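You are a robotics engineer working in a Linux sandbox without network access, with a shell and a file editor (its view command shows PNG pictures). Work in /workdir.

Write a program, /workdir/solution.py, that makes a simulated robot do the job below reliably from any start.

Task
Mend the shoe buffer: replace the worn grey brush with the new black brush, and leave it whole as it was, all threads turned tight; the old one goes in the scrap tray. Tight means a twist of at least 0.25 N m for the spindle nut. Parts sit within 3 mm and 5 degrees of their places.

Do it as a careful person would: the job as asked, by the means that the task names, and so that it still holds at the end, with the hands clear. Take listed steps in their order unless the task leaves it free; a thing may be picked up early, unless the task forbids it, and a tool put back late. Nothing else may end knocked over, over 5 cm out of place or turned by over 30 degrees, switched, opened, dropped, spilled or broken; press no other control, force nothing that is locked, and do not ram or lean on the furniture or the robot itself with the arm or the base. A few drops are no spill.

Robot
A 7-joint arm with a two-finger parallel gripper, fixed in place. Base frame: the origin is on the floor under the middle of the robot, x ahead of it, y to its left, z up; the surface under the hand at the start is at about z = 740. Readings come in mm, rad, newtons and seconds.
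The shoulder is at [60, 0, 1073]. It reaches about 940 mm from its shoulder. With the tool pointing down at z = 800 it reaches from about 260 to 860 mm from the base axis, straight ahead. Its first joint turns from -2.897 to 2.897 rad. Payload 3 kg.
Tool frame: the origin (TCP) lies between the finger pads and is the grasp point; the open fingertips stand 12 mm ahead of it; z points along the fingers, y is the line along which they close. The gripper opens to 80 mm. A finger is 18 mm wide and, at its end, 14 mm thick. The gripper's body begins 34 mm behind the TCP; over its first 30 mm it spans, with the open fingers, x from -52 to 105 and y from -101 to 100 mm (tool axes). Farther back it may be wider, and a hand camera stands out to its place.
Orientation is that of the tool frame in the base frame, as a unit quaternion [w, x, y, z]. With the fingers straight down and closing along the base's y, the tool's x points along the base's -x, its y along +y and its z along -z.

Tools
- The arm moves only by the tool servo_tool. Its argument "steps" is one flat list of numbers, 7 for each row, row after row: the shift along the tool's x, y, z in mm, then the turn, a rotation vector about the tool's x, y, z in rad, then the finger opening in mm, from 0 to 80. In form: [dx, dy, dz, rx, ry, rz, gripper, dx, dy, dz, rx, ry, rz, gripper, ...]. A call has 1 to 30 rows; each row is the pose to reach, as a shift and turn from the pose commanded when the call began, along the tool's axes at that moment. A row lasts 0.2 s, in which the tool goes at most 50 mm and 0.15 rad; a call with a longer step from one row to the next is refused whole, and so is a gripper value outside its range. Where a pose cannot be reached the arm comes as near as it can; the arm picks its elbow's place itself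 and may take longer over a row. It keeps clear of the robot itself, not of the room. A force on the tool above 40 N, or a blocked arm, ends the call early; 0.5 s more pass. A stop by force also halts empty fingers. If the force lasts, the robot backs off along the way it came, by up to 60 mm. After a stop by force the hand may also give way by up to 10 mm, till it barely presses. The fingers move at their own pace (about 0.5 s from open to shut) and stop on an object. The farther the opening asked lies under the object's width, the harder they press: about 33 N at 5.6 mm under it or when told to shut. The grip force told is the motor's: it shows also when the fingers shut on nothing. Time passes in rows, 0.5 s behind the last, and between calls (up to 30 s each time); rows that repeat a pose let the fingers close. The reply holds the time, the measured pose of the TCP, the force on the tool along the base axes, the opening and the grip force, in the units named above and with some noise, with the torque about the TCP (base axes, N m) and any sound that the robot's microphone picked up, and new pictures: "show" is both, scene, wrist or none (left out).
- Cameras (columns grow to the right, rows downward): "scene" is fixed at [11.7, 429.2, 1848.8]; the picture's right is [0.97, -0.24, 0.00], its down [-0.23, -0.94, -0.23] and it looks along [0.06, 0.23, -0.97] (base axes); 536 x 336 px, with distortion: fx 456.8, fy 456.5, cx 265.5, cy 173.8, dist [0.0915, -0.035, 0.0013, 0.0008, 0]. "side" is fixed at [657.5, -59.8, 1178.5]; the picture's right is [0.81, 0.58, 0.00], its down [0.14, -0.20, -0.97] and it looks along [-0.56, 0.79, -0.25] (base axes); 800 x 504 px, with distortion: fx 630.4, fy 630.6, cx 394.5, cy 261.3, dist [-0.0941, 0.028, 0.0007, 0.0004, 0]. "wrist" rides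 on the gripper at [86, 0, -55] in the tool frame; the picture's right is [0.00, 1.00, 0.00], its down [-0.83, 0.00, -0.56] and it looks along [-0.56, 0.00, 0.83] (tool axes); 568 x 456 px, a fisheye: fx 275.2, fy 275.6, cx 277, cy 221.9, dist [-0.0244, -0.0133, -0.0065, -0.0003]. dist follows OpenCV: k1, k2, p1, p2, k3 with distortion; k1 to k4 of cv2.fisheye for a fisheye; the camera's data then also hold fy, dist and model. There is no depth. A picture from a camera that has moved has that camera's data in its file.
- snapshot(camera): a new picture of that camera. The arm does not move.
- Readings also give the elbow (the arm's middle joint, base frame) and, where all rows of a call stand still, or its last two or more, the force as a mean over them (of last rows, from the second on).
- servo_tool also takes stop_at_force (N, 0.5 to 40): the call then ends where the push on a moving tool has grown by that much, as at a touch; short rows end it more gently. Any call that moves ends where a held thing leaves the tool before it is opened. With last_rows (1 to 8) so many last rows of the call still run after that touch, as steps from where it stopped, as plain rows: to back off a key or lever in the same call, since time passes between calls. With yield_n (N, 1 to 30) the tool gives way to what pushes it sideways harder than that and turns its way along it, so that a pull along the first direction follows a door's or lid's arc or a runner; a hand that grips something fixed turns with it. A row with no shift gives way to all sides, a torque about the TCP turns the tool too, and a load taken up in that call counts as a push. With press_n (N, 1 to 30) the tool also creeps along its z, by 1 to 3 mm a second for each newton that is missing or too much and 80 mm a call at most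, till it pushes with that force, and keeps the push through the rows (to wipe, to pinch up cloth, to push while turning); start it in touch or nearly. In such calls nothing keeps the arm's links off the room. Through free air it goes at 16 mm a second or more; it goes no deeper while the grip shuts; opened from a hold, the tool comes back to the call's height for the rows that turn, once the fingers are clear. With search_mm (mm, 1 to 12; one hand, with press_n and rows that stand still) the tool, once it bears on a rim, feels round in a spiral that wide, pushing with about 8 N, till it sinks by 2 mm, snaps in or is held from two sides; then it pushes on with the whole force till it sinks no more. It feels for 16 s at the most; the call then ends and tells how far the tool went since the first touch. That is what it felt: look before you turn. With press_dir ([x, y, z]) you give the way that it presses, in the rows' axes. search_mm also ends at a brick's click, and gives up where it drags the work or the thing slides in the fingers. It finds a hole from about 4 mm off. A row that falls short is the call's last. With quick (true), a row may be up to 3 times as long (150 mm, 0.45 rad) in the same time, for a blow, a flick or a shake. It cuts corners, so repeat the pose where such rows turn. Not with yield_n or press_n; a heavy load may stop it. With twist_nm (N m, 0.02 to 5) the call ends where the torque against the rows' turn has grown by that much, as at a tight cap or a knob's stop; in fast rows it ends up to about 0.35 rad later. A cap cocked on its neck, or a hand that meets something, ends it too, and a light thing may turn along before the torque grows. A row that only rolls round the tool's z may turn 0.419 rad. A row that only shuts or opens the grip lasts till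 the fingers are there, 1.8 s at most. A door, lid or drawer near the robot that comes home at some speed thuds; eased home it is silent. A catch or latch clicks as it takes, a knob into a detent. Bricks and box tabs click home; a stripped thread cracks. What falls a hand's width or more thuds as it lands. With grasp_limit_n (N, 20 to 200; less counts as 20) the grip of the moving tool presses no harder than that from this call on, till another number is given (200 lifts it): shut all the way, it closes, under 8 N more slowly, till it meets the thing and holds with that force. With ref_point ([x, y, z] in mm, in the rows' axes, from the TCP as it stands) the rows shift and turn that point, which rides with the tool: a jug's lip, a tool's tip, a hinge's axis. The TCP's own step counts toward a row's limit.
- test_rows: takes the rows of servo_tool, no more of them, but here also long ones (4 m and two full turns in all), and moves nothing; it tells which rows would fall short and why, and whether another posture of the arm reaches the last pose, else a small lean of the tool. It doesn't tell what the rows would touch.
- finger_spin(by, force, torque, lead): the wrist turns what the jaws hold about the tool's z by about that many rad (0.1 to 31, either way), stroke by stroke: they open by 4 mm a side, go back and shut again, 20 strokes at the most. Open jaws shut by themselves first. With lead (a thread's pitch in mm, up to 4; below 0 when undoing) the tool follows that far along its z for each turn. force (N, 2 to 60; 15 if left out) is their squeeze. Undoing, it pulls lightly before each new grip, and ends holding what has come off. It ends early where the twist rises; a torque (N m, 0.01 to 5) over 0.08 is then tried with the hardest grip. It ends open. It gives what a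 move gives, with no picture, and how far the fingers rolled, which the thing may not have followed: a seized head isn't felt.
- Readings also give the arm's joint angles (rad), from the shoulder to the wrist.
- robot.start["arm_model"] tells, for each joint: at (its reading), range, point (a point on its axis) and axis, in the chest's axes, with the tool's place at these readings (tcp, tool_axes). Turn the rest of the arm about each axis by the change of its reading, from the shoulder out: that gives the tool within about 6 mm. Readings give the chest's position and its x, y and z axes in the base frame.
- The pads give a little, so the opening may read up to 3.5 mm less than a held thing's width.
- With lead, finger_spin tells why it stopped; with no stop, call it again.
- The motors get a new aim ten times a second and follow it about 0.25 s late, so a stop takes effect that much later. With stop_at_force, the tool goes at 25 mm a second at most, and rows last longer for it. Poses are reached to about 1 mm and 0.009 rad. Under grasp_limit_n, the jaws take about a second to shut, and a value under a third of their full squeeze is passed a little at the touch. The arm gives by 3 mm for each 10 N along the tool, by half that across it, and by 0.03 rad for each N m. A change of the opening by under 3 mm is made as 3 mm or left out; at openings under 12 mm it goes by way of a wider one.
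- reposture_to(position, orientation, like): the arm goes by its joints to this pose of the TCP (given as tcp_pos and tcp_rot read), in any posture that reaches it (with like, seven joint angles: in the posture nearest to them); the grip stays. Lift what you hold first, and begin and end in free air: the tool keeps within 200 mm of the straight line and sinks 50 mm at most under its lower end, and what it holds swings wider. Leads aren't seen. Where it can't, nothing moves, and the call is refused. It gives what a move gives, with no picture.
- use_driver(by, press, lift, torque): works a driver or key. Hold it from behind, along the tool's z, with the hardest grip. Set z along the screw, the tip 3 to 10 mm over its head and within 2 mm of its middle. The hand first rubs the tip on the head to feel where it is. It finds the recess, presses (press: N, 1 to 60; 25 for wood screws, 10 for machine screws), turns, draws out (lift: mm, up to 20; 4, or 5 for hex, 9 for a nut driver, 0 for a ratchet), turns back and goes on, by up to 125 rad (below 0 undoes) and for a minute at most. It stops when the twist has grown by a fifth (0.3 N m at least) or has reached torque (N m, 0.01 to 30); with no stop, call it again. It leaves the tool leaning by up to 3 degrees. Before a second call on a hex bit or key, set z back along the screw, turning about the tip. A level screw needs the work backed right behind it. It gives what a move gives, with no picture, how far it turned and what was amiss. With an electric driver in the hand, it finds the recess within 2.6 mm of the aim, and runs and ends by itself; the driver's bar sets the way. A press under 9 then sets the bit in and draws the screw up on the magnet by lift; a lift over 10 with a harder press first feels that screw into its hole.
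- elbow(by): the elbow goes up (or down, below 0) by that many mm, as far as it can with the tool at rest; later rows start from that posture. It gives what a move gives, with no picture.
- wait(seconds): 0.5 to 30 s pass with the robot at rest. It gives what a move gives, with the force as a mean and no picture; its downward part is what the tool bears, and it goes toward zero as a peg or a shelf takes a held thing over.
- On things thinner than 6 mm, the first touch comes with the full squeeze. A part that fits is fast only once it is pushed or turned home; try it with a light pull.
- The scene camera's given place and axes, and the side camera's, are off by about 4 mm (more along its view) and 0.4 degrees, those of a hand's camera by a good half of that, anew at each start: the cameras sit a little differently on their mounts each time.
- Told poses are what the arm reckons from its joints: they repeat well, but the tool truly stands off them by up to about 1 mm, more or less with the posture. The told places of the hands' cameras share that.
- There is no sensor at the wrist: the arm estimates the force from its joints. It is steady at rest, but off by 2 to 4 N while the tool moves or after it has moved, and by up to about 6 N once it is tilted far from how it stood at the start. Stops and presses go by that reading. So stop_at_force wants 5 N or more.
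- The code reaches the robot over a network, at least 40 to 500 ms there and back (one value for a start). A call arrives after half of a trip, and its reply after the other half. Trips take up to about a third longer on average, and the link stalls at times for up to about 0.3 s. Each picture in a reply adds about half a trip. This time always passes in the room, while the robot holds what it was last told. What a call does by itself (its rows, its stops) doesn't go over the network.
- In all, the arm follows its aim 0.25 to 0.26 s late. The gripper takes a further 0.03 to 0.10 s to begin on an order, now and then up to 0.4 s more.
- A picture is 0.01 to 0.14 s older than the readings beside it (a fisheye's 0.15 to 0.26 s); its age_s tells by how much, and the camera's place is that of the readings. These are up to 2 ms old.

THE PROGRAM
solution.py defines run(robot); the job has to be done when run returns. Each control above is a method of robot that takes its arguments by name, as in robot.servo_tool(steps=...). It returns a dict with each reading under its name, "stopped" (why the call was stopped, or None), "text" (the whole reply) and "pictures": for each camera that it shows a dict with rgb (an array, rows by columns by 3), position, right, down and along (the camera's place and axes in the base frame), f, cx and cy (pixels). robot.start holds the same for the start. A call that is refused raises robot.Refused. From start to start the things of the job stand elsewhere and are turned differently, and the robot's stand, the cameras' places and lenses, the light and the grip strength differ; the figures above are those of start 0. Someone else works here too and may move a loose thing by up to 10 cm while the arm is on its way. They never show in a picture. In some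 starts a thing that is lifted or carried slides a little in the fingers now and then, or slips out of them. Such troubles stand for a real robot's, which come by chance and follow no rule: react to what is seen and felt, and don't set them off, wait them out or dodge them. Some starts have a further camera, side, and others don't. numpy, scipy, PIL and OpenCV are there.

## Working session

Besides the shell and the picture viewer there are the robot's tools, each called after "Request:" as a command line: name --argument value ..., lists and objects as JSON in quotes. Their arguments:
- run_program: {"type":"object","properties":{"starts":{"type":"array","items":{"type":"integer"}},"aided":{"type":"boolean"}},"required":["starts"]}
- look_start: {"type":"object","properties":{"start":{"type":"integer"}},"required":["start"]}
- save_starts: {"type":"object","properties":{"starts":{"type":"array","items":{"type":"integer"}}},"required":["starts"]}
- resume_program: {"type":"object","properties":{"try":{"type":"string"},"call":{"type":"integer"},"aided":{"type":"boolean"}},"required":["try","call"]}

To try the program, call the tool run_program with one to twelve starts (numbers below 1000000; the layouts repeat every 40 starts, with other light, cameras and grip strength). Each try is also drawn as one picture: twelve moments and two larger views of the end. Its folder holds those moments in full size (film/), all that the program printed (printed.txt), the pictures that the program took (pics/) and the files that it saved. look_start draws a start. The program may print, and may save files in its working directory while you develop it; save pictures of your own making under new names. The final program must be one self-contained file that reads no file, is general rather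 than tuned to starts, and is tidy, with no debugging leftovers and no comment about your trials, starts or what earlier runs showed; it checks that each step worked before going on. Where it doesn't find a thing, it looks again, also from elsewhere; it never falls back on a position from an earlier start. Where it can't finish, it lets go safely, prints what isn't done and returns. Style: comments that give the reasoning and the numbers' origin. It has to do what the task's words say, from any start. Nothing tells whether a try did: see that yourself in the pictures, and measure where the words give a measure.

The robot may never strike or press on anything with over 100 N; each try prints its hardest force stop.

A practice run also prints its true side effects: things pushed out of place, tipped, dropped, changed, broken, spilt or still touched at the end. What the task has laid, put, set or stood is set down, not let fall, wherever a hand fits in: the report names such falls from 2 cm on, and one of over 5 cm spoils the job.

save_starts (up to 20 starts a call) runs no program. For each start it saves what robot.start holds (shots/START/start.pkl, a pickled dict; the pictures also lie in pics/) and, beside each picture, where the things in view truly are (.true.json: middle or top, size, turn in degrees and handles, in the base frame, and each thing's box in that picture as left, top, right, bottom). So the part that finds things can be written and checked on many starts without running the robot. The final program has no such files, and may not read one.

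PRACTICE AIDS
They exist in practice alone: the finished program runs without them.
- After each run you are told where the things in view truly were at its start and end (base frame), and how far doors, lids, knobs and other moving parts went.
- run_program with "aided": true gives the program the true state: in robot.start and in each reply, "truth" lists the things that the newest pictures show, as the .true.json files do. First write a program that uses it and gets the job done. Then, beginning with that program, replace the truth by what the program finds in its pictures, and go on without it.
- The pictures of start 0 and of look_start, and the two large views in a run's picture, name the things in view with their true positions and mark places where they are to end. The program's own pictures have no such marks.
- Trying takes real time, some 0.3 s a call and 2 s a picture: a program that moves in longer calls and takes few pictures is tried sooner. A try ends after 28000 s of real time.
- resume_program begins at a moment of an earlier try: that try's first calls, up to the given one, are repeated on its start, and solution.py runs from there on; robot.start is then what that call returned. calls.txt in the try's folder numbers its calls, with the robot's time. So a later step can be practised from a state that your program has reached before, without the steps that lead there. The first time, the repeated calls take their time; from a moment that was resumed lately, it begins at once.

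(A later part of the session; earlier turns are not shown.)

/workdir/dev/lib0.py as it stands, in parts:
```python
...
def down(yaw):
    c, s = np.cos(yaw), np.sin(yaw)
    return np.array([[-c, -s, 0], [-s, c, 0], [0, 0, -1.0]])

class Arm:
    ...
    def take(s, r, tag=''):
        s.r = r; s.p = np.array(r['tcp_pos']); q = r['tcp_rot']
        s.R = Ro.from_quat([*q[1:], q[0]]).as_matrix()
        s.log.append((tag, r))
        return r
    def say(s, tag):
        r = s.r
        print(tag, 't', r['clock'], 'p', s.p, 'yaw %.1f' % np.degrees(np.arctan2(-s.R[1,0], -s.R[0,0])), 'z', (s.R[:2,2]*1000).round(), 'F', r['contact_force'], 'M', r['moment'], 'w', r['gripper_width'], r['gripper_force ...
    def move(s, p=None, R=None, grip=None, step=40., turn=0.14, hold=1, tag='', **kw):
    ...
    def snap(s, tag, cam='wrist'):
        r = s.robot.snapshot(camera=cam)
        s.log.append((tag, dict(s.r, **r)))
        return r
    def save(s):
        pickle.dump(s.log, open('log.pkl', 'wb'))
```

```bash
cd /workdir; ls -R runs/003_start1 | head -50; cat runs/003_start1/calls.txt; head -c 1500 runs/003_start1/printed.txt; cat > dev/mont.py <<'EOF'
import sys, pickle, numpy as np, cv2
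def mont(ims, cols, out, scale=1):
    ims=[cv2.resize(i,None,fx=scale,fy=scale,interpolation=cv2.INTER_CUBIC) for i in ims]
    h=max(i.shape[0] for i in ims); w=max(i.shape[1] for i in ims)
    W=np.zeros((h*((len(ims)+cols-1)//cols),w*cols,3),np.uint8)
    for k,i in enumerate(ims): W[k//cols*h:k//cols*h+i.shape[0],k%cols*w:k%cols*w+i.shape[1]]=i
    cv2.imwrite(out,W[...,::-1])
if __name__=='__main__':
    log=pickle.load(open(sys.argv[1]+'/log.pkl','rb'))
    ims=[]
    for t,r in log[1:]:
        p=r.get('pictures',{}).get('wrist')
        if p is not None:
            im=p['rgb'].copy()
            if len(sys.argv)>2:
                x0,y0,x1,y1=map(int,sys.argv[2].split(',')); im=im[y0:y1,x0:x1].copy()
            cv2.putText(im,t,(3,12),0,0.4,(255,0,255),1); ims.append(im)
    mont(ims,int(sys.argv[4]) if len(sys.argv)>4 else 3,'view/m.png',float(sys.argv[3]) if len(sys.argv)>3 else 1)
EOF
python3 dev/mont.py runs/003_start1 130,130,430,400 2 3
```

```text
runs/003_start1:
calls.txt
film
film.png
log.pkl
pics
printed.txt
solution.py

runs/003_start1/film:
00_0s.png
01_0s.png
02_5s.png
03_5s.png
04_5s.png
05_20s.png
06_20s.png
07_82s.png
08_82s.png
09_82s.png
10_82s.png
11_82s.png

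runs/003_start1/pics:
000_scene.json
000_scene.png
000_side.json
000_side.png
000_wrist.json
000_wrist.png
001_wrist.json
001_wrist.png
002_wrist.json
002_wrist.png
005_wrist.json
005_wrist.png
006_wrist.json
006_wrist.png
007_wrist.json
007_wrist.png
010_wrist.json
010_wrist.png
013_wrist.json
013_wrist.png
1 3.0 s servo_tool
2 4.4 s servo_tool
3 5.5 s servo_tool
4 6.5 s servo_tool
5 7.9 s servo_tool
6 9.7 s servo_tool
7 20.0 s finger_spin
8 20.1 s snapshot
9 82.1 s finger_spin
10 82.2 s snapshot
{'black brush': {'name': 'black brush', 'centre': [722.0, 110.0, 759.0], 'size': [100.0, 100.0, 38.0], 'yaw': 127.0, 'tilt': 0, 'foot_top_z': [740.0, 778.0]}, 'polishing disc': {'name': 'polishing disc', 'centre': [640.0, 230.0, 871.0], 'size': [88.0, 88.0, 30.0], 'yaw': -90.0, 'tilt': 0, 'foot_top_z': [856.0, 886.0]}, 'clamp plate': {'name': 'clamp plate', 'centre': [640.0, 230.0, 891.0], 'size': [46.0, 46.0, 10.0], 'yaw': -90.0, 'tilt': 0, 'foot_top_z': [886.0, 896.0]}, 'spindle nut': {'name': 'spindle nut', 'centre': [640.0, 230.0, 905.0], 'size': [38.0, 38.0, 18.0], 'yaw': -90.0, 'tilt': 0, 'foot_top_z': [896.0, 914.0]}, 'worn grey brush': {'name': 'worn grey brush', 'centre': [640.0, 230.0, 821.0], 'size': [100.0, 100.0, 38.0], 'yaw': -90.0, 'tilt': 0, 'foot_top_z': [802.0, 840.0]}, 'scrap': {'name': 'scrap', 'top': [565.0, 40.0, 744.0], 'size': [129.0, 124.0], 'yaw': -90.0}}
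over t 3.0 p [ 639.9  229.5 1049.9] yaw 21.6 z [0. 0.] F [0.5, 0.6, -0.1] M [0.09, 0.05, -0.22] w 80.0 0.1 None
clock: 3.0
tcp_pos: [639.9, 229.5, 1049.9]
tcp_rot: [0.0, -0.187, 0.982, 0.0]
contact_force: [0.5, 0.6, -0.1]
moment: [0.09, 0.05, -0.22]
gripper_width: 80.0
gripper_force: 0.1
joint angles: [0.164, 0.251, 0.232, 1.801, -0.065, 1.096, 0.042]
elbow: [211.1, 44.1, 1359.0]
joints allow a turn about the tool's z of: [2.094, -4.189]
chest position: [-0.1, 0.1, 1073.1]
chest axes: [[1.0, 0.0001, 0.0], [-0.0001, 1.0, -0.0001], [0.0, 0.0001, 1.0]]
over2 t 4.4 p [640.3 230.5 959.6] yaw 21.6 z [0. 0
```

View /workdir/view/m.png

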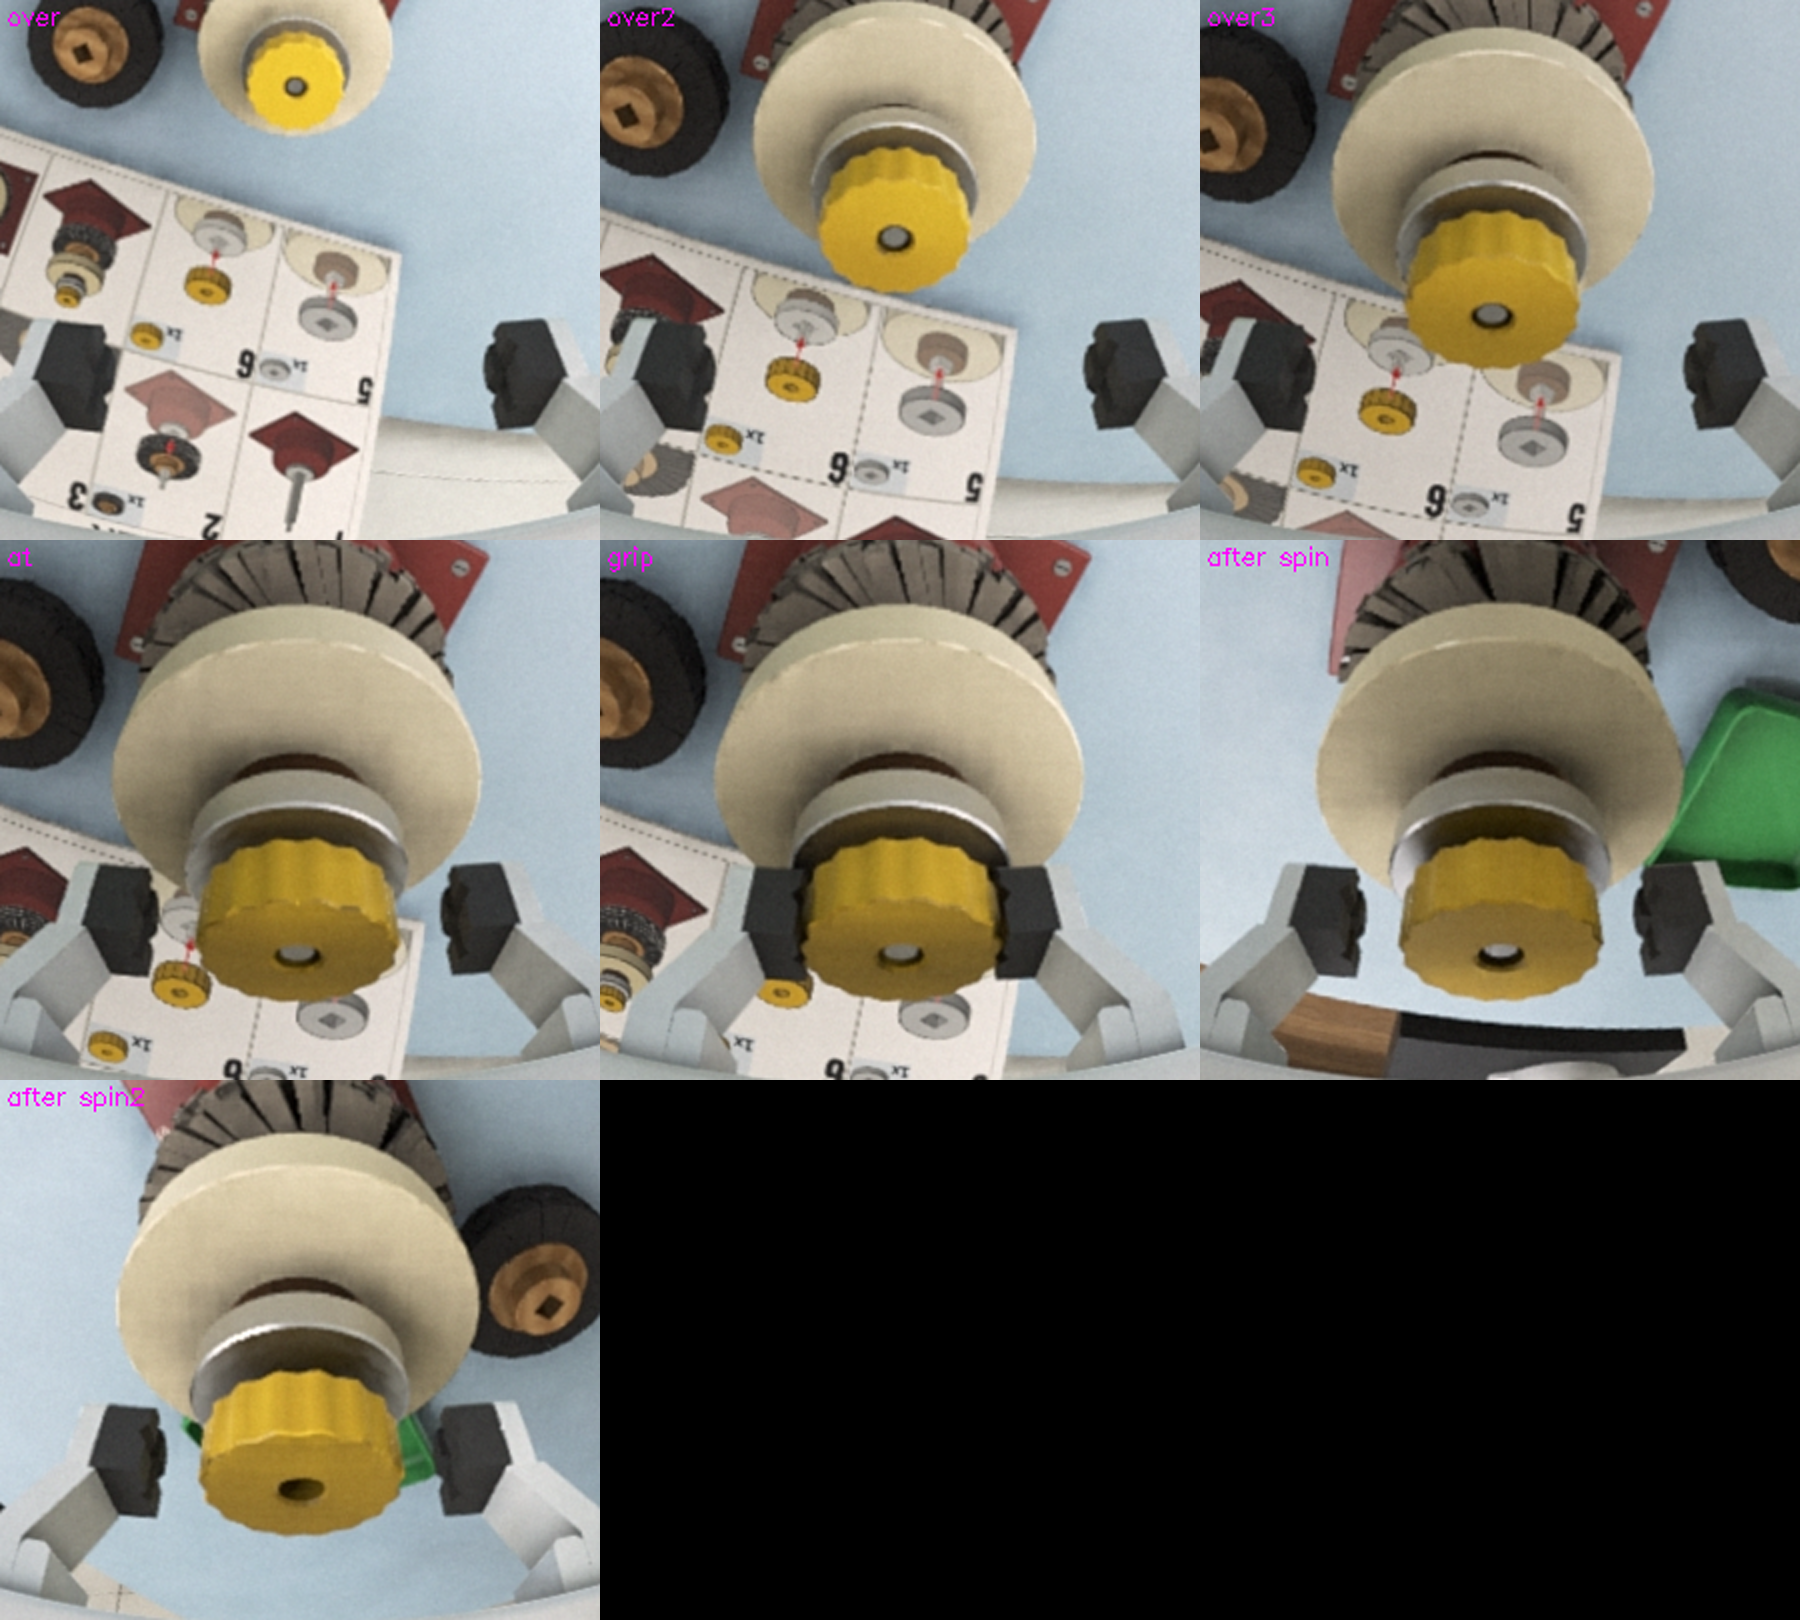

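```bash
cd /workdir; cat > dev/e2.py <<'EOF'
def run(robot):
    a = Arm(robot)
    try:
        for k in range(8):
            r = a.take(robot.finger_spin(by=-6.28, force=20, lead=-1.25), 'spin'); a.say('spin'); print(r['text'].split('chest axes')[1].split('\n',1)[1], r['joint angles'])
            a.snap('after spin')
            print([t for t in a.log[-1][1].get('truth', []) if 'nut' in t['name']])
            if r['gripper_force'] > 5: break
    finally:
        a.save()
EOF
cat dev/lib0.py dev/e2.py > solution.py
```

```text
(no output)
```

Request:
resume_program --try "003_start1" --call 10 --aided true

```text
start 1: the program ran to its end; ended at 202 s after 8 calls; force stops 0; side effects: sb knob is still touched; picture: runs/004_start1/film.png
truly, at the start (base frame, mm): black brush middle [722.0, 110.0, 759.0], turned 127.0 degrees; polishing disc middle [640.0, 230.0, 871.0], turned -90.0 degrees; clamp plate middle [640.0, 230.0, 891.0], turned -90.0 degrees; spindle nut middle [640.0, 230.0, 905.0], turned -90.0 degrees; worn grey brush middle [640.0, 230.0, 821.0], turned -90.0 degrees; scrap top [565.0, 40.0, 744.0], turned -90.0 degrees
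truly, at the end (base frame, mm): black brush middle [722.0, 110.0, 759.0], turned 127.0 degrees; polishing disc middle [640.0, 230.0, 871.0], turned -90.0 degrees; clamp plate middle [640.0, 230.0, 891.0], turned -90.0 degrees; spindle nut middle [640.0, 231.0, 918.0], turned -44.0 degrees; worn grey brush middle [640.0, 230.0, 821.0], turned -90.0 degrees; scrap top [565.0, 40.0, 744.0], turned -90.0 degrees; scrap tray middle [565.0, 40.0, 752.0], turned -90.0 degrees; shoe buffer leaflet middle [921.0, 196.0, 873.0], turned -90.0 degrees
spin t 115.9 p [640.8 229.6 915.9] yaw -115.7 z [-1.  2.] F [0.8, -0.4, 0.5] M [0.18, -0.04, 0.04] w 56.9 0.1 None
fingers rolled: -6.283
strokes: 3 [-0.368, 0.579, 0.819, 1.899, -0.534, 0.897, -3.548]
[{'name': 'spindle nut', 'centre': [640.0, 230.0, 909.0], 'size': [38.0, 38.0, 18.0], 'yaw': 134.0, 'tilt': 0, 'foot_top_z': [900.0, 918.0]}]
spin t 150.2 p [640.4 229.2 916.9] yaw -115.9 z [4. 0.] F [0.5, 0.5, 0.4] M [0.08, -0.05, 0.11] w 56.9 0.1 None
fingers rolled: -6.283
strokes: 3 [-0.363, 0.571, 0.812, 1.902, -0.531, 0.892, -3.545]
[{'name': 'spindle nut', 'centre': [640.0, 230.0, 911.0], 'size': [38.0, 38.0, 18.0], 'yaw': 135.0, 'tilt': 0, 'foot_top_z': [902.0, 920.0]}]
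spin t 184.0 p [640.6 229.1 918.6] yaw -116.0 z [2. 1.] F [-0.3, 0.2, -1.0] M [0.09, 0.11, -0.02] w 56.7 0.2 None
fingers rolled: -6.283
strokes: 3 [-0.361, 0.565, 0.81, 1.902, -0.52, 0.894, -3.552]
[{'name': 'spindle nut', 'centre': [640.0, 230.0, 912.0], 'size': [38.0, 38.0, 18.0], 'yaw': 136.0, 'tilt': 0, 'foot_top_z': [903.0, 921.0]}]
spin t 202.3 p [640.2 229.6 924.6] yaw -116.1 z [6. 1.] F [0.4, -0.8, -0.8] M [0.29, -0.06, 0.09] w 36.7 19.5 it has come off its thread and is still held
fingers rolled: -3.142
strokes: 2
stopped: it has come off its thread and is still held [-0.365, 0.553, 0.815, 1.904, -0.511, 0.899, -3.555]
[{'name': 'spindle nut', 'centre': [640.0, 231.0, 918.0], 'size': [38.0, 38.0, 18.0], 'yaw': -44.0, 'tilt': 0, 'foot_top_z': [909.0, 927.0]}]
```

```bash
cd /workdir; ls runs
```

```text
003_start1
004_start1
```

```bash
cd /workdir; cat > dev/e3.py <<'EOF'
def tr(a, name):
    print('   truth', [(t['centre'], t['yaw'], t['tilt']) for t in a.log[-1][1].get('truth', []) if name in t['name'] and 'centre' in t])
def run(robot):
    a = Arm(robot); a.grip = 0
    S = np.array([640., 230.]); R = down(0.0)
    try:
        a.move([*S, 950], step=5, tag='lift nut', show='wrist'); tr(a, 'nut')
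        a.move([*S, 960], R, tag='turn', show='wrist'); tr(a, 'nut')
        def put(name, xy, z):
            a.move([*xy, a.p[2]], R)
            a.move([*xy, z+12], R, tag='above '+name, show='wrist'); tr(a, name)
            a.move([*xy, z-6], R, step=2, stop_at_force=6, tag='down '+name); 
            a.move(grip=65, hold=3, tag='open '+name, show='wrist'); tr(a, name)
            a.move([*xy, z+50], R, tag='off '+name, show='wrist'); tr(a, name)
            a.move([*xy, 960], R)
        put('nut', (470, 330), 740+15.5)
        for name, foot, h, xy in [('plate', 886, 13.5, (470, 240)), ('disc', 856, 31, (520, 430)), ('spacer', 840, 13.5, (460, 160)), ('grey', 802, 39, (565, 40))]:
            a.move([*S, 960], R, grip=65, tag='over '+name, show='wrist')
            a.move([*S, foot+h], R, step=15, tag='at '+name, show='wrist')
            a.move(grip=0, hold=4, tag='grip '+name, show='wrist'); tr(a, name)
            a.move([*S, 925+h], R, step=6, tag='lift '+name, show='wrist'); tr(a, name)
            put(name, xy, 740+h+(4 if name == 'grey' else 0))
        for z, dx, yaw in [(960, 0, 0), (930, 0, 0), (930, -40, 0), (930, -40, 0.78), (930, 60, 0), (880, -40, 0)]:
            a.move([S[0]+dx*np.cos(yaw), S[1]+dx*np.sin(yaw), z], down(yaw), grip=80, tag='spindle', show='wrist')
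        a.snap('side', 'side')
    finally:
        a.save()
EOF
cat dev/lib0.py dev/e3.py > solution.py; cat runs/004_start1/calls.txt | tail -3
```

```text
16 184.1 s snapshot
17 202.3 s finger_spin
18 202.3 s snapshot
```

Request:
resume_program --try "004_start1" --call 18 --aided true

```text
start 1: the program ran to its end; ended at 557 s after 302 calls; force stops 0; side effects: none; picture: runs/005_start1/film.png
truly, at the start (base frame, mm): black brush middle [722.0, 110.0, 759.0], turned 127.0 degrees; polishing disc middle [640.0, 230.0, 871.0], turned -90.0 degrees; clamp plate middle [640.0, 230.0, 891.0], turned -90.0 degrees; spindle nut middle [640.0, 230.0, 905.0], turned -90.0 degrees; worn grey brush middle [640.0, 230.0, 821.0], turned -90.0 degrees; scrap top [565.0, 40.0, 744.0], turned -90.0 degrees
truly, at the end (base frame, mm): black brush middle [722.0, 110.0, 759.0], turned 127.0 degrees; polishing disc middle [640.0, 230.0, 871.0], turned -90.0 degrees; clamp plate middle [640.0, 230.0, 891.0], turned -90.0 degrees; spindle nut middle [507.0, 276.0, 749.0], turned 6.0 degrees; worn grey brush middle [640.0, 230.0, 821.0], turned -90.0 degrees; scrap top [565.0, 40.0, 744.0], turned -90.0 degrees; scrap tray middle [565.0, 40.0, 752.0], turned -90.0 degrees; shoe buffer leaflet middle [921.0, 196.0, 873.0], turned -90.0 degrees
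 [459.  160.7 765.5] yaw 0.2 z [2. 0.] F [0.3, 0.8, 0.5] M [0.03, 0.1, 0.24] w 0.0 25.3 None
   truth []
down spacer t 508.1 p [460.6 159.  752.6] yaw -0.3 z [ 2. -0.] F [-0.1, -0.4, 0.3] M [0.15, 0.24, 0.14] w 0.0 25.2 stopped in row 10: the force on the tool changed by as much as was asked; the commanded pose now lies on the row's line, as far along as the tool got
open spacer t 509.8 p [460.5 159.4 752.8] yaw -0.2 z [-4. -2.] F [0.8, -0.2, 0.4] M [0.21, 0.11, 0.11] w 64.7 0.2 None
   truth []
off spacer t 511.1 p [459.  160.6 802.4] yaw 0.2 z [8. 2.] F [0.5, 0.4, -0.3] M [0.21, 0.0, 0.23] w 64.7 0.1 None
   truth []
over grey t 512.7 p [460.6 161.4 812.8] yaw 0.3 z [18.  6.] F [0.2, 0.3, 1.1] M [0.47, 0.11, 0.17] w 64.7 0.1 None
at grey t 513.5 p [466.3 162.9 812.8] yaw -0.4 z [24. 14.] F [0.3, -0.7, 0.6] M [0.18, 0.13, 0.21] w 64.7 0.1 None
grip grey t 515.5 p [466.3 163.  812.9] yaw -0.4 z [26. 14.] F [0.2, -0.7, 0.7] M [0.19, 0.11, 0.21] w 0.0 25.1 None
   truth [([640.0, 230.0, 821.0], -90.0, 0)]
lift grey t 534.2 p [520.  183.7 855.6] yaw -0.1 z [155.  58.] F [-0.8, -1.4, -0.5] M [0.31, 0.02, 0.12] w 0.0 25.1 None
   truth [([640.0, 230.0, 821.0], -90.0, 0)]
above grey t 535.8 p [529.6 147.9 842.1] yaw -0.1 z [138.  58.] F [0.3, -0.8, -0.5] M [0.27, 0.26, -0.03] w 0.0 24.5 None
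   truth [([640.0, 230.0, 821.0], -90.0, 0)]
down grey t 548.2 p [548.7  72.1 792.5] yaw -0.2 z [84. 26.] F [-0.1, -0.2, -0.4] M [0.3, 0.12, 0.1] w 0.0 25.1 None
open grey t 550.0 p [548.6  72.1 792.6] yaw -0.2 z [84. 26.] F [-0.1, -0.1, -0.3] M [0.31, 0.12, 0.11] w 64.7 0.1 None
   truth [([640.0, 230.0, 821.0], -90.0, 0)]
off grey t 550.8 p [547.9  70.2 794.8] yaw -0.2 z [84. 26.] F [0.2, 0.4, -0.2] M [0.29, 0.19, -0.07] w 64.7 0.0 None
   truth [([640.0, 230.0, 821.0], -90.0, 0)]
spindle t 552.4 p [548.8  72.5 802.5] yaw -0.2 z [92. 28.] F [0.5, 0.0, 0.0] M [0.33, 0.25, 0.09] w 79.8 0.0 None
spindle t 553.2 p [549.5  75.3 804.2] yaw -0.2 z [102.  28.] F [-0.1, -0.5, -0.5] M [0.35, 0.05, 0.08] w 79.8 0.1 None
spindle t 554.1 p [550.3  80.6 807.1] yaw -0.2 z [102.  28.] F [-0.1, -0.2, -0.8] M [0.22, 0.03, 0.01] w 79.8 0.0 None
spindle t 554.9 p [550.6  83.3 809.8] yaw 0.9 z [112.  23.] F [-0.7, -1.4, 0.3] M [0.37, -0.03, 0.03] w 79.8 0.1 None
spindle t 555.7 p [552.1  85.2 810.5] yaw 1.4 z [112.  23.] F [-1.1, -1.3, 0.0] M [0.2, -0.06, -0.01] w 79.8 0.1 None
spindle t 556.5 p [552.9  90.6 812.2] yaw 1.4 z [119.  24.] F [-0.5, 0.3, -0.7] M [0.2, -0.06, 0.08] w 79.8 0.0 None
```

```bash
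cd /workdir; head -c 3000 runs/005_start1/printed.txt; python3 -c "
import pickle
log=pickle.load(open('runs/005_start1/log.pkl','rb'))
for t,r in log[1:6]: print('-----',t); print(r['text'])
"
```

```text
lift nut t 204.4 p [640.3 229.9 949.7] yaw -116.1 z [5. 3.] F [-0.8, 0.9, -1.2] M [-0.01, -0.22, 0.01] w 36.4 31.2 None
   truth [([639.0, 231.0, 943.0], -44.0, 0)]
turn t 206.8 p [638.9 230.6 950.9] yaw -88.5 z [3. 6.] F [0.9, 0.5, -0.3] M [0.09, -0.01, -0.08] w 36.4 31.3 None
   truth [([638.0, 231.0, 944.0], -16.0, 0)]
above nut t 209.2 p [638.9 229.5 951.8] yaw -88.5 z [3. 6.] F [-0.3, 0.3, -0.2] M [0.16, -0.01, 0.04] w 36.4 31.3 None
   truth [([638.0, 230.0, 945.0], -16.0, 0)]
down nut t 389.9 p [486.  306.5 795.7] yaw -43.3 z [340.  98.] F [0.2, -1.2, 0.0] M [0.29, -0.07, 0.05] w 36.3 31.1 None
open nut t 391.5 p [486.1 306.3 795.6] yaw -43.3 z [340.  98.] F [0.2, -1.1, 0.1] M [0.29, -0.07, 0.06] w 65.3 0.1 None
   truth [([507.0, 317.0, 749.0], 22.0, 0)]
off nut t 392.4 p [486.1 306.2 795.6] yaw -42.7 z [338. 101.] F [0.4, -1.2, 0.4] M [0.42, 0.01, 0.17] w 65.3 0.0 None
   truth [([507.0, 317.0, 749.0], 22.0, 0)]
over plate t 394.0 p [485.  306.3 795.9] yaw -42.4 z [343. 106.] F [0.0, -1.4, 0.0] M [0.29, 0.01, 0.18] w 65.3 0.1 None
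at plate t 394.8 p [486.  305.4 796.8] yaw -42.4 z [343. 106.] F [-0.1, -0.9, 0.4] M [0.27, -0.1, 0.15] w 65.3 0.0 None
grip plate t 396.8 p [486.1 305.3 797. ] yaw -41.9 z [343. 107.] F [-0.9, -0.8, 0.4] M [0.37, -0.12, 0.08] w 0.0 22.5 None
   truth [([640.0, 230.0, 891.0], -90.0, 0)]
lift plate t 407.0 p [553.7 267.7 859.3] yaw -22.6 z [235. 135.] F [-0.3, -0.6, -0.9] M [0.32, 0.08, 0.14] w 0.0 22.3 None
   truth [([640.0, 230.0, 891.0], -90.0, 0)]
above plate t 408.8 p [497.9 248.4 802.2] yaw -8.2 z [95. 67.] F [0.7, -0.2, 1.3] M [0.29, -0.01, 0.0] w 0.0 22.5 None
   truth [([640.0, 230.0, 891.0], -90.0, 0)]
down plate t 416.5 p [471.5 241.  752.7] yaw -0.1 z [6. 8.] F [0.3, -0.6, 1.4] M [0.17, 0.09, 0.02] w 0.0 22.5 stopped in row 3: the force on the tool changed by as much as was asked; the commanded pose now lies on the row's line, as far along as the tool got
open plate t 418.3 p [471.5 241.3 753. ] yaw -0.1 z [6. 8.] F [0.5, -0.4, 0.6] M [0.1, 0.05, 0.08] w 64.5 0.1 None
   truth [([640.0, 230.0, 891.0], -90.0, 0)]
off plate t 419.1 p [469.9 239.6 759.9] yaw -0.1 z [16.  8.] F [0.8, 1.4, 0.0] M [-0.02, 0.14, 0.03] w 64.5 0.0 None
   truth [([640.0, 230.0, 891.0], -90.0, 0)]
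over disc t 420.7 p [471.7 238.2 774.1] yaw -0.1 z [32. 20.] F [-0.8, 0.4, -0.6] M [-0.04, 0.01, -0.08] w 64.5 0.1 None
at disc t 421.6 p [476.2 237.7 776.9] yaw -0.1 z [40. 22.] F [-0.7, 0.2, -0.3] M [0.2, -0.05, 0.02] w 64.5 0.1 None
grip disc t 423.6 p [476.3 237.4 777. ] yaw -0.1 z [40. 30.] F [-0.6, -0.9, 0.3] M [0.27, 0.07, 0.24] w 0.0 25.4 None
   truth [([640.0, 230.0, 871.0], -90.0, 0)]
lift disc t 442.1 p [526.2 225.8 835. ] yaw -0.3 z [153.  78.] F [0.0, 0.2, -1.0] M [0.19, 0.14, 0.16] w 0.0 24.0 None
   truth [([640.0, 230.0, 871.0], -90.0, 0)]
above disc t 443.8 p [522.8 246.7 830.3] yaw -0.3 z [153.  78.] F [-0.3, -0.3, -0.5] M [0.15, -0.07, 0.27] w 0.0 24.9 None
   truth [([640.0, 230.0, 871.0], -90.0, 0)]
down disc t----- lift nut
clock: 204.4
tcp_pos: [640.3, 229.9, 949.7]
tcp_rot: [0.0, 0.849, 0.529, 0.003]
contact_force: [-0.8, 0.9, -1.2]
moment: [-0.01, -0.22, 0.01]
gripper_width: 36.4
gripper_force: 31.2
joint angles: [-0.387, 0.515, 0.846, 1.894, -0.473, 0.941, -3.576]
elbow: [271.0, -20.1, 1321.1]
joints allow a turn about the tool's z of: [5.934, -0.349]
chest position: [-0.2, -0.0, 1073.1]
chest axes: [[1.0, 0.0, 0.0], [0.0, 1.0, 0.0], [0.0, 0.0, 1.0]]
----- turn
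clock: 206.8
tcp_pos: [638.9, 230.6, 950.9]
tcp_rot: [-0.001, 0.698, 0.716, 0.003]
contact_force: [0.9, 0.5, -0.3]
moment: [0.09, -0.01, -0.08]
gripper_width: 36.4
gripper_force: 31.3
joint angles: [-0.707, 1.625, 1.785, 1.808, -1.574, 1.787, -3.643]
elbow: [353.0, -144.0, 1073.0]
out of reach, approached as far as the arm can: row 4 (row 4: joint 7 at its end (1 is at the shoulder); short by 0.0 mm and 0.052 rad)
joints allow a turn about the tool's z of: [5.585, 0.0]
chest position: [-0.2, -0.0, 1073.1]
chest axes: [[1.0, 0.0, 0.0], [0.0, 1.0, 0.0], [0.0, 0.0, 1.0]]
----- 
clock: 208.4
tcp_pos: [638.9, 229.5, 951.8]
tcp_rot: [-0.001, 0.698, 0.716, 0.003]
contact_force: [-0.1, 0.3, 0.0]
moment: [0.15, 0.0, 0.07]
gripper_width: 36.4
gripper_force: 31.5
joint angles: [-0.714, 1.597, 1.768, 1.808, -1.55, 1.763, -3.644]
elbow: [352.0, -146.0, 1081.0]
out of reach, approached as far as the arm can: row 1 (row 1: joint 7 at its end (1 is at the shoulder); short by 15.0 mm and 0.122 rad)
joints allow a turn about the tool's z of: [5.76, 0.0]
chest position: [-0.2, -0.0, 1073.1]
chest axes: [[1.0, 0.0, 0.0], [0.0, 1.0, 0.0], [0.0, 0.0, 1.0]]
----- above nut
clock: 209.2
tcp_pos: [638.9, 229.5, 951.8]
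tcp_rot: [-0.001, 0.698, 0.716, 0.003]
contact_force: [-0.3, 0.3, -0.2]
moment: [0.16, -0.01, 0.04]
gripper_width: 36.4
gripper_force: 31.3
joint angles: [-0.714, 1.597, 1.768, 1.808, -1.55, 1.763, -3.644]
elbow: [352.0, -146.0, 1081.0]
out of reach, approached as far as the arm can: row 1 (row 1: joint 7 at its end (1 is at the shoulder); short by 23.0 mm and 0.14 rad)
joints allow a turn about the tool's z of: [5.76, 0.0]
chest position: [-0.2, -0.0, 1073.1]
chest axes: [[1.0, 0.0, 0.0], [0.0, 1.0, 0.0], [0.0, 0.0, 1.0]]
----- down nut
clock: 210.8
tcp_pos: [633.3, 231.6, 947.5]
tcp_rot: [0.001, 0.695, 0.719, 0.001]
contact_force: [0.4, 0.0, -1.0]
moment: [0.01, 0.15, 0.12]
gripper_width: 36.4
gripper_force: 31.5
joint angles: [-0.71, 1.646, 1.791, 1.829, -1.59, 1.801, -3.637]
elbow: [352.0, -145.0, 1068.0]
out of reach, approached as far as the arm can: row 5 (row 5: joint 7 at its end (1 is at the shoulder); short by 4.0 mm and 0.035 rad)
joints allow a turn about the tool's z of: [5.585, 0.0]
chest position: [-0.2, -0.0, 1073.1]
chest axes: [[1.0, 0.0, 0.0], [0.0, 1.0, 0.0], [0.0, 0.0, 1.0]]
```

```bash
cd /workdir; cat > dev/lib0.py <<'EOF'
import pickle
import numpy as np
import cv2
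from scipy.spatial.transform import Rotation as Ro
np.set_printoptions(precision=2, suppress=True, linewidth=200)

def wrap(a, period=2*np.pi):
    return (a + period/2) % period - period/2

def down(yaw, lean=(0, 0)):
    c, s = np.cos(yaw), np.sin(yaw)
    return Ro.from_rotvec([lean[1], -lean[0], 0]).as_matrix() @ np.array([[-c, -s, 0], [-s, c, 0], [0, 0, -1.0]])

class Arm:
    def __init__(s, robot):
        s.robot = robot; s.log = []; s.grip = robot.start['gripper_width']; s.take(robot.start, 'start')
    def take(s, r, tag=''):
        s.r = r; s.p = np.array(r['tcp_pos']); q = r['tcp_rot']
        s.R = Ro.from_quat([*q[1:], q[0]]).as_matrix()
        z = s.R[:, 2]; h = np.hypot(z[0], z[1])
        s.lean = z[:2] / max(h, 1e-9) * np.arctan2(h, -z[2])
        F = Ro.from_rotvec([s.lean[1], -s.lean[0], 0]).as_matrix().T @ s.R
        guess = np.arctan2(s.p[1], s.p[0]-60) - r['joint angles'][6]
        s.yaw = guess + wrap(np.arctan2(-F[1, 0], -F[0, 0]) - guess)
        s.log.append((tag, r))
        return r
    def say(s, tag):
        r = s.r
        print(tag, 't', r['clock'], 'p', s.p, 'yaw %.1f' % np.degrees(s.yaw), 'z', (s.lean*1000).round(), 'F', r['contact_force'], 'M', r['moment'], 'w', r['gripper_width'], r['gripper_force'], (r['stopped'] or '')[:40])
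    def move(s, p=None, yaw=None, lean=(0, 0), grip=None, step=40., turn=0.14, hold=1, tag='', **kw):
        p = s.p if p is None else np.array(p, float); yaw = s.yaw if yaw is None else yaw; lean = np.array(lean, float)
        if grip is not None: s.grip = grip
        while True:
            n = int(max(1, np.ceil(np.linalg.norm(p-s.p)/step), np.ceil(np.hypot(yaw-s.yaw, np.linalg.norm(lean-s.lean))/turn)))
            m = min(n, 30-hold, int(3/turn))
            rows = []
            for k in range(1, m+1):
                f = k/n
                R = down(s.yaw+f*(yaw-s.yaw), s.lean+f*(lean-s.lean))
                rows.append([*(s.R.T@(p-s.p)*f), *Ro.from_matrix(s.R.T@R).as_rotvec(), s.grip])
            rows += [rows[-1]]*hold
            s.take(s.robot.servo_tool(steps=[float(v) for r in rows for v in r], **kw), tag)
            if 'out of reach' in s.r['text']: print(s.r['text']); raise RuntimeError('short')
            if m == n or s.r['stopped']: break
        if tag: s.say(tag)
        return s.r
    def fingers(s, grip, n=4, tag='', **kw):
        s.grip = grip
        s.take(s.robot.servo_tool(steps=[0, 0, 0, 0, 0, 0, grip]*n, **kw), tag)
        if tag: s.say(tag)
    def snap(s, tag, cam='wrist'):
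        r = s.robot.snapshot(camera=cam)
        s.log.append((tag, dict(s.r, **r)))
        return r
    def save(s):
        pickle.dump(s.log, open('log.pkl', 'wb'))

def tr(a, name):
    print('   truth', [(t['centre'], t['yaw'], t['tilt']) for t in a.log[-1][1].get('truth', []) if name in t['name'] and 'centre' in t])
EOF
cat > dev/e3.py <<'EOF'
def run(robot):
    a = Arm(robot); a.grip = 0
    S = np.array([640., 230.]); R = 0.0
    try:
        a.move([*S, 950], step=5, tag='lift nut', show='wrist'); tr(a, 'nut')
        a.move([*S, 960], R, tag='turn', show='wrist'); tr(a, 'nut'); print(a.r['joint angles'])
        a.take(robot.elbow(by=100)); print(a.r['text'])
        def put(name, xy, z):
            a.move([*xy, a.p[2]], R)
            a.move([*xy, z+12], R, tag='above '+name, show='wrist'); tr(a, name)
            a.move([*xy, z-6], R, step=2, stop_at_force=6, tag='down '+name); 
            a.fingers(65, tag='open '+name, show='wrist'); tr(a, name)
            a.move([*xy, z+50], R, tag='off '+name, show='wrist'); tr(a, name)
            a.move([*xy, 960], R)
        put('nut', (470, 330), 740+15.5)
        for name, foot, h, xy in [('plate', 886, 13.5, (470, 240)), ('disc', 856, 31, (520, 430)), ('spacer', 840, 13.5, (460, 160)), ('grey', 802, 39, (565, 40))]:
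            a.move([*S, 960], R, grip=65, tag='over '+name, show='wrist')
            a.move([*S, foot+h], R, step=15, tag='at '+name, show='wrist')
            a.fingers(0, tag='grip '+name, show='wrist'); tr(a, name)
            a.move([*S, 925+h], R, step=6, tag='lift '+name, show='wrist'); tr(a, name)
            put(name, xy, 740+h+(4 if name == 'grey' else 0))
        for z, dx, yaw in [(960, 0, 0), (930, 0, 0), (930, -40, 0), (930, -40, 0.78), (930, 60, 0), (880, -40, 0)]:
            a.move([S[0]+dx*np.cos(yaw), S[1]+dx*np.sin(yaw), z], yaw, grip=80, tag='spindle', show='wrist')
        a.snap('side', 'side')
    finally:
        a.save()
EOF
cat dev/lib0.py dev/e3.py > solution.py
```

```text
(no output)
```

Request:
resume_program --try "004_start1" --call 18 --aided true

```text
start 1: the program ran to its end; ended at 300 s after 57 calls; force stops 10, the hardest at 67 N; side effects: none; picture: runs/006_start1/film.png
truly, at the start (base frame, mm): black brush middle [722.0, 110.0, 759.0], turned 127.0 degrees; polishing disc middle [640.0, 230.0, 871.0], turned -90.0 degrees; clamp plate middle [640.0, 230.0, 891.0], turned -90.0 degrees; spindle nut middle [640.0, 230.0, 905.0], turned -90.0 degrees; worn grey brush middle [640.0, 230.0, 821.0], turned -90.0 degrees; scrap top [565.0, 40.0, 744.0], turned -90.0 degrees
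truly, at the end (base frame, mm): black brush middle [722.0, 110.0, 759.0], turned 127.0 degrees; spindle spacer middle [640.0, 231.0, 848.0], turned -90.0 degrees; polishing disc middle [520.0, 431.0, 755.0], turned -90.0 degrees; clamp plate middle [471.0, 241.0, 745.0], turned -90.0 degrees; spindle nut middle [469.0, 331.0, 749.0], turned 73.0 degrees; worn grey brush middle [640.0, 230.0, 821.0], turned -90.0 degrees; scrap top [565.0, 40.0, 744.0], turned -90.0 degrees; scrap tray middle [565.0, 40.0, 752.0], turned -90.0 degrees; shoe buffer leaflet middle [921.0, 196.0, 873.0], turned -90.0 degrees
he force on the tool 
   truth [([640.0, 231.0, 848.0], -90.0, 0)]
down spacer t 271.3 p [639.  229.2 878.2] yaw -0.1 z [14.  2.] F [5.0, 1.4, 0.6] M [-0.03, 0.53, 0.07] w 12.0 32.0 stopped in row 3: the force on the tool 
open spacer t 273.1 p [638.6 229.2 879.3] yaw -0.1 z [14.  2.] F [0.1, -1.1, -0.7] M [0.31, 0.05, -0.08] w 64.5 0.0 
   truth [([640.0, 231.0, 848.0], -90.0, 0)]
off spacer t 275.1 p [459.4 159.7 802.9] yaw -0.1 z [4. 2.] F [0.6, -0.1, 0.3] M [0.2, 0.37, -0.23] w 64.5 0.1 
   truth []
over grey t 278.5 p [640.5 230.9 959.7] yaw 0.0 z [0. 0.] F [-0.7, -0.2, 0.5] M [0.12, 0.0, 0.09] w 64.5 0.1 
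at grey t 280.5 p [640.8 229.8 878. ] yaw 0.0 z [2. 0.] F [-0.3, -0.2, 1.4] M [0.17, -0.03, 0.11] w 64.5 0.0 stopped in row 7: the force on the tool 
grip grey t 282.4 p [640.9 229.4 878.1] yaw -0.1 z [0. 2.] F [-0.2, -2.4, -0.7] M [0.12, -0.13, -0.03] w 12.0 31.6 
   truth [([640.0, 230.0, 821.0], -90.0, 0)]
lift grey t 283.9 p [640.9 229.4 878.2] yaw -0.1 z [-2.  2.] F [5.4, 0.3, -0.6] M [0.14, 0.42, 0.06] w 12.0 31.7 stopped in row 5: the force on the tool 
   truth [([640.0, 230.0, 821.0], -90.0, 0)]
above grey t 285.8 p [640.8 229.4 878.2] yaw -0.1 z [10.  2.] F [4.8, 2.8, 0.8] M [-0.21, 0.26, -0.05] w 12.0 31.9 stopped in row 2: the force on the tool 
   truth [([640.0, 230.0, 821.0], -90.0, 0)]
down grey t 287.0 p [640.8 229.4 878.2] yaw -0.1 z [10.  2.] F [0.2, 1.2, 0.7] M [0.06, -0.2, -0.01] w 12.0 32.4 stopped in row 3: the force on the tool 
open grey t 289.0 p [640.1 229.2 879.1] yaw -0.1 z [8. 2.] F [-0.2, 0.8, -0.9] M [0.25, -0.24, -0.11] w 64.5 0.1 
   truth [([640.0, 230.0, 821.0], -90.0, 0)]
off grey t 290.1 p [632.8 208.5 877.8] yaw -0.2 z [14.  6.] F [0.8, 0.1, 0.2] M [-0.02, 0.18, -0.07] w 64.5 0.1 stopped in row 3: the force on the tool 
   truth [([640.0, 230.0, 821.0], -90.0, 0)]
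spindle t 292.4 p [640.6 230.  961.3] yaw -0.1 z [2. 6.] F [0.9, -0.1, -0.8] M [0.11, 0.19, 0.15] w 80.0 0.0 
spindle t 293.4 p [639.7 229.7 929.6] yaw -0.1 z [-4. -4.] F [-0.5, -0.3, 0.0] M [0.18, 0.18, 0.01] w 80.0 0.0 
spindle t 294.5 p [600.1 230.3 930.1] yaw 0.5 z [4. 8.] F [-0.3, 0.2, 1.3] M [0.31, 0.09, -0.24] w 80.0 0.1 
spindle t 296.5 p [611.7 201.3 930. ] yaw 44.5 z [-3. -3.] F [0.4, 0.9, -0.3] M [0.14, 0.09, 0.04] w 80.0 0.1 
spindle t 298.5 p [700.  230.6 930.6] yaw -0.1 z [0. 0.] F [0.5, -0.1, 1.2] M [0.1, 0.06, -0.06] w 80.0 0.1 
spindle t 300.0 p [599.2 229.1 880. ] yaw 0.0 z [2. 0.] F [0.1, -0.6, 0.4] M [0.11, 0.03, 0.18] w 80.0 0.1
```

```bash
cd /workdir; head -c 5000 runs/006_start1/printed.txt | cut -c1-170 | grep -v truth; python3 - <<'EOF'
import pickle,sys,cv2
sys.path.insert(0,'dev')
from mont import mont
log=pickle.load(open('runs/006_start1/log.pkl','rb'))
ims=[]
for t,r in log[1:]:
    p=r.get('pictures',{}).get('wrist')
    if p is not None and (t in('turn','over plate','grip plate','lift plate','off plate','over disc','grip disc','lift disc','off disc','over spacer','spindle')):
        im=p['rgb'][100:390,130:430].copy(); cv2.putText(im,t,(3,12),0,0.4,(255,0,255),1); ims.append(im)
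mont(ims,4,'view/m.png',1.5)
EOF
ls runs/006_start1/film
```

```text
lift nut t 204.4 p [640.1 229.7 949.7] yaw 243.9 z [3. 2.] F [-0.7, 1.0, -1.3] M [0.01, -0.15, 0.01] w 36.4 31.6 
turn t 212.2 p [640.3 230.3 959.5] yaw 0.0 z [0. 4.] F [-0.4, 0.3, 0.3] M [0.08, 0.08, 0.08] w 36.4 30.8 
[0.202, 0.353, 0.188, 1.901, -0.079, 0.897, 0.429]
clock: 213.2
tcp_pos: [640.3, 230.2, 959.4]
tcp_rot: [0.0, 0.0, 1.0, 0.002]
contact_force: [-0.5, 0.2, 0.2]
moment: [0.08, 0.07, 0.07]
gripper_width: 36.4
gripper_force: 31.6
joint angles: [0.202, 0.353, 0.188, 1.901, -0.079, 0.897, 0.428]
elbow: [237.9, 52.0, 1342.1]
out of reach, approached as far as the arm can: row 1
chest position: [-0.2, -0.0, 1073.1]
chest axes: [[1.0, 0.0, 0.0], [0.0, 1.0, 0.0], [0.0, 0.0, 1.0]]
above nut t 216.8 p [470.5 330.4 767.9] yaw -0.2 z [-2. -2.] F [-0.2, 0.9, 0.7] M [0.09, 0.05, 0.06] w 36.4 30.9 
down nut t 219.0 p [470.2 330.4 756.3] yaw 0.3 z [ 6. -2.] F [0.6, -0.1, 1.3] M [0.31, -0.02, 0.04] w 36.4 31.6 stopped in row 8: the force on the tool 
open nut t 220.6 p [470.2 330.4 756.3] yaw 0.3 z [ 6. -2.] F [0.8, 0.2, 0.6] M [0.29, -0.04, 0.05] w 65.4 0.0 
off nut t 221.8 p [470.2 329.4 805.3] yaw -0.2 z [-4.  6.] F [0.5, 0.5, 0.3] M [0.25, 0.07, -0.04] w 65.4 0.1 
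over plate t 225.4 p [639.8 229.9 960.3] yaw -0.1 z [ 2. -0.] F [0.5, 0.8, 0.3] M [0.16, -0.06, 0.05] w 65.4 0.0 
at plate t 227.2 p [639.7 230.5 899.8] yaw 0.3 z [ 0. -2.] F [0.0, 0.0, 0.6] M [0.11, 0.09, 0.05] w 65.4 0.1 
grip plate t 228.9 p [639.6 229.6 899.5] yaw 0.3 z [ 0. -2.] F [0.3, -2.5, 0.2] M [-0.07, 0.05, 0.08] w 44.7 32.2 
lift plate t 231.1 p [640.3 230.6 939.2] yaw -0.1 z [0. 0.] F [0.8, -0.6, -0.4] M [0.17, 0.08, 0.14] w 44.7 31.7 
above plate t 234.7 p [469.3 239.8 765.3] yaw -0.2 z [0. 0.] F [0.2, -0.1, -0.5] M [0.17, 0.17, 0.09] w 44.7 32.4 
down plate t 236.9 p [470.8 240.2 753.2] yaw 0.3 z [0. 0.] F [-2.3, -1.5, 7.0] M [0.09, 0.09, -0.08] w 44.6 31.9 stopped in row 8: the force on the tool 
open plate t 238.5 p [470.7 240.2 753.2] yaw 0.3 z [-2. -0.] F [-0.1, -0.6, 1.2] M [0.24, 0.12, -0.05] w 64.6 0.0 
off plate t 239.7 p [469.  240.  804.1] yaw -0.1 z [4. 2.] F [0.0, 0.9, -0.5] M [0.06, 0.08, 0.17] w 64.6 0.0 
over disc t 243.2 p [640.3 230.2 959. ] yaw -0.1 z [-4.  2.] F [0.5, 0.2, -0.5] M [0.16, 0.08, 0.19] w 64.6 0.1 
at disc t 245.0 p [639.9 230.5 887.1] yaw -0.1 z [-4.  2.] F [-0.4, 0.5, 0.5] M [0.05, 0.13, 0.0] w 64.6 0.1 
grip disc t 246.6 p [639.7 229.6 887.4] yaw 0.3 z [6. 0.] F [0.0, 0.2, 0.6] M [0.33, 0.08, 0.0] w 34.7 31.9 
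lift disc t 249.8 p [640.5 230.  956. ] yaw -0.1 z [-2.  0.] F [0.2, 0.6, -1.2] M [0.16, 0.07, -0.01] w 34.7 31.6 
above disc t 253.6 p [520.2 429.6 783. ] yaw -0.1 z [ 2. -0.] F [-0.2, 0.0, 0.3] M [0.23, 0.15, -0.01] w 34.7 31.7 
down disc t 256.3 p [520.  430.  771.3] yaw -0.1 z [ 2. -0.] F [1.4, -1.0, 1.6] M [0.35, 0.28, 0.07] w 34.7 31.8 stopped in row 10: the force on the tool
open disc t 257.9 p [520.  430.  771.3] yaw -0.1 z [ 2. -0.] F [1.9, -0.3, 0.3] M [0.28, 0.29, 0.05] w 64.7 0.0 
off disc t 259.1 p [520.  429.7 820.8] yaw 0.5 z [-4.  2.] F [0.2, 1.9, 0.7] M [0.06, 0.15, 0.01] w 64.7 0.0 
over spacer t 262.7 p [640.2 229.7 959.3] yaw -0.3 z [-6. -6.] F [0.4, 0.3, 0.2] M [0.32, 0.08, 0.01] w 64.7 0.0 
at spacer t 264.9 p [639.4 229.7 878. ] yaw 0.1 z [-0.  2.] F [1.0, 0.0, 0.8] M [0.09, 0.23, -0.1] w 64.7 0.0 stopped in row 8: the force on the tool 
grip spacer t 266.7 p [639.4 229.2 878. ] yaw -0.1 z [0. 2.] F [1.0, -2.0, 0.6] M [0.06, 0.41, -0.07] w 12.0 31.9 
lift spacer t 268.3 p [639.4 229.2 878.1] yaw -0.1 z [-4.  2.] F [5.4, 0.6, 0.0] M [0.1, 0.34, 0.11] w 12.0 32.1 stopped in row 5: the force on the tool 
above spacer t 270.1 p [639.  229.2 878.2] yaw -0.1 z [14.  2.] F [4.9, 0.9, 0.6] M [0.02, 0.43, 0.03] w 12.0 32.1 stopped in row 2: the force on the tool 
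down spacer t 271.3 p [639.  229.2 878.2] yaw -0.1 z [14.  2.] F [5.0, 1.4, 0.6] M [-0.03, 0.53, 0.07] w 12.0 32.0 stopped in row 3: the force on the tool 
open spacer t 273.1 p [638.6 229.2 879.3] yaw -0.1 z [14.  2.] F [0.1, -1.1, -0.7] M [0.31, 0.05, -0.08] w 64.5 0.0 
off spacer t 275.1 p [459.4 159.7 802.9] yaw -0.1 z [4. 2.] F [0.6, -0.1, 0.3] M [0.2, 0.37, -0.23] w 64.5 0.1 
  
00_202s.png
01_213s.png
02_213s.png
03_225s.png
04_238s.png
05_252s.png
06_252s.png
07_267s.png
08_282s.png
09_299s.png
10_299s.png
11_300s.png
```

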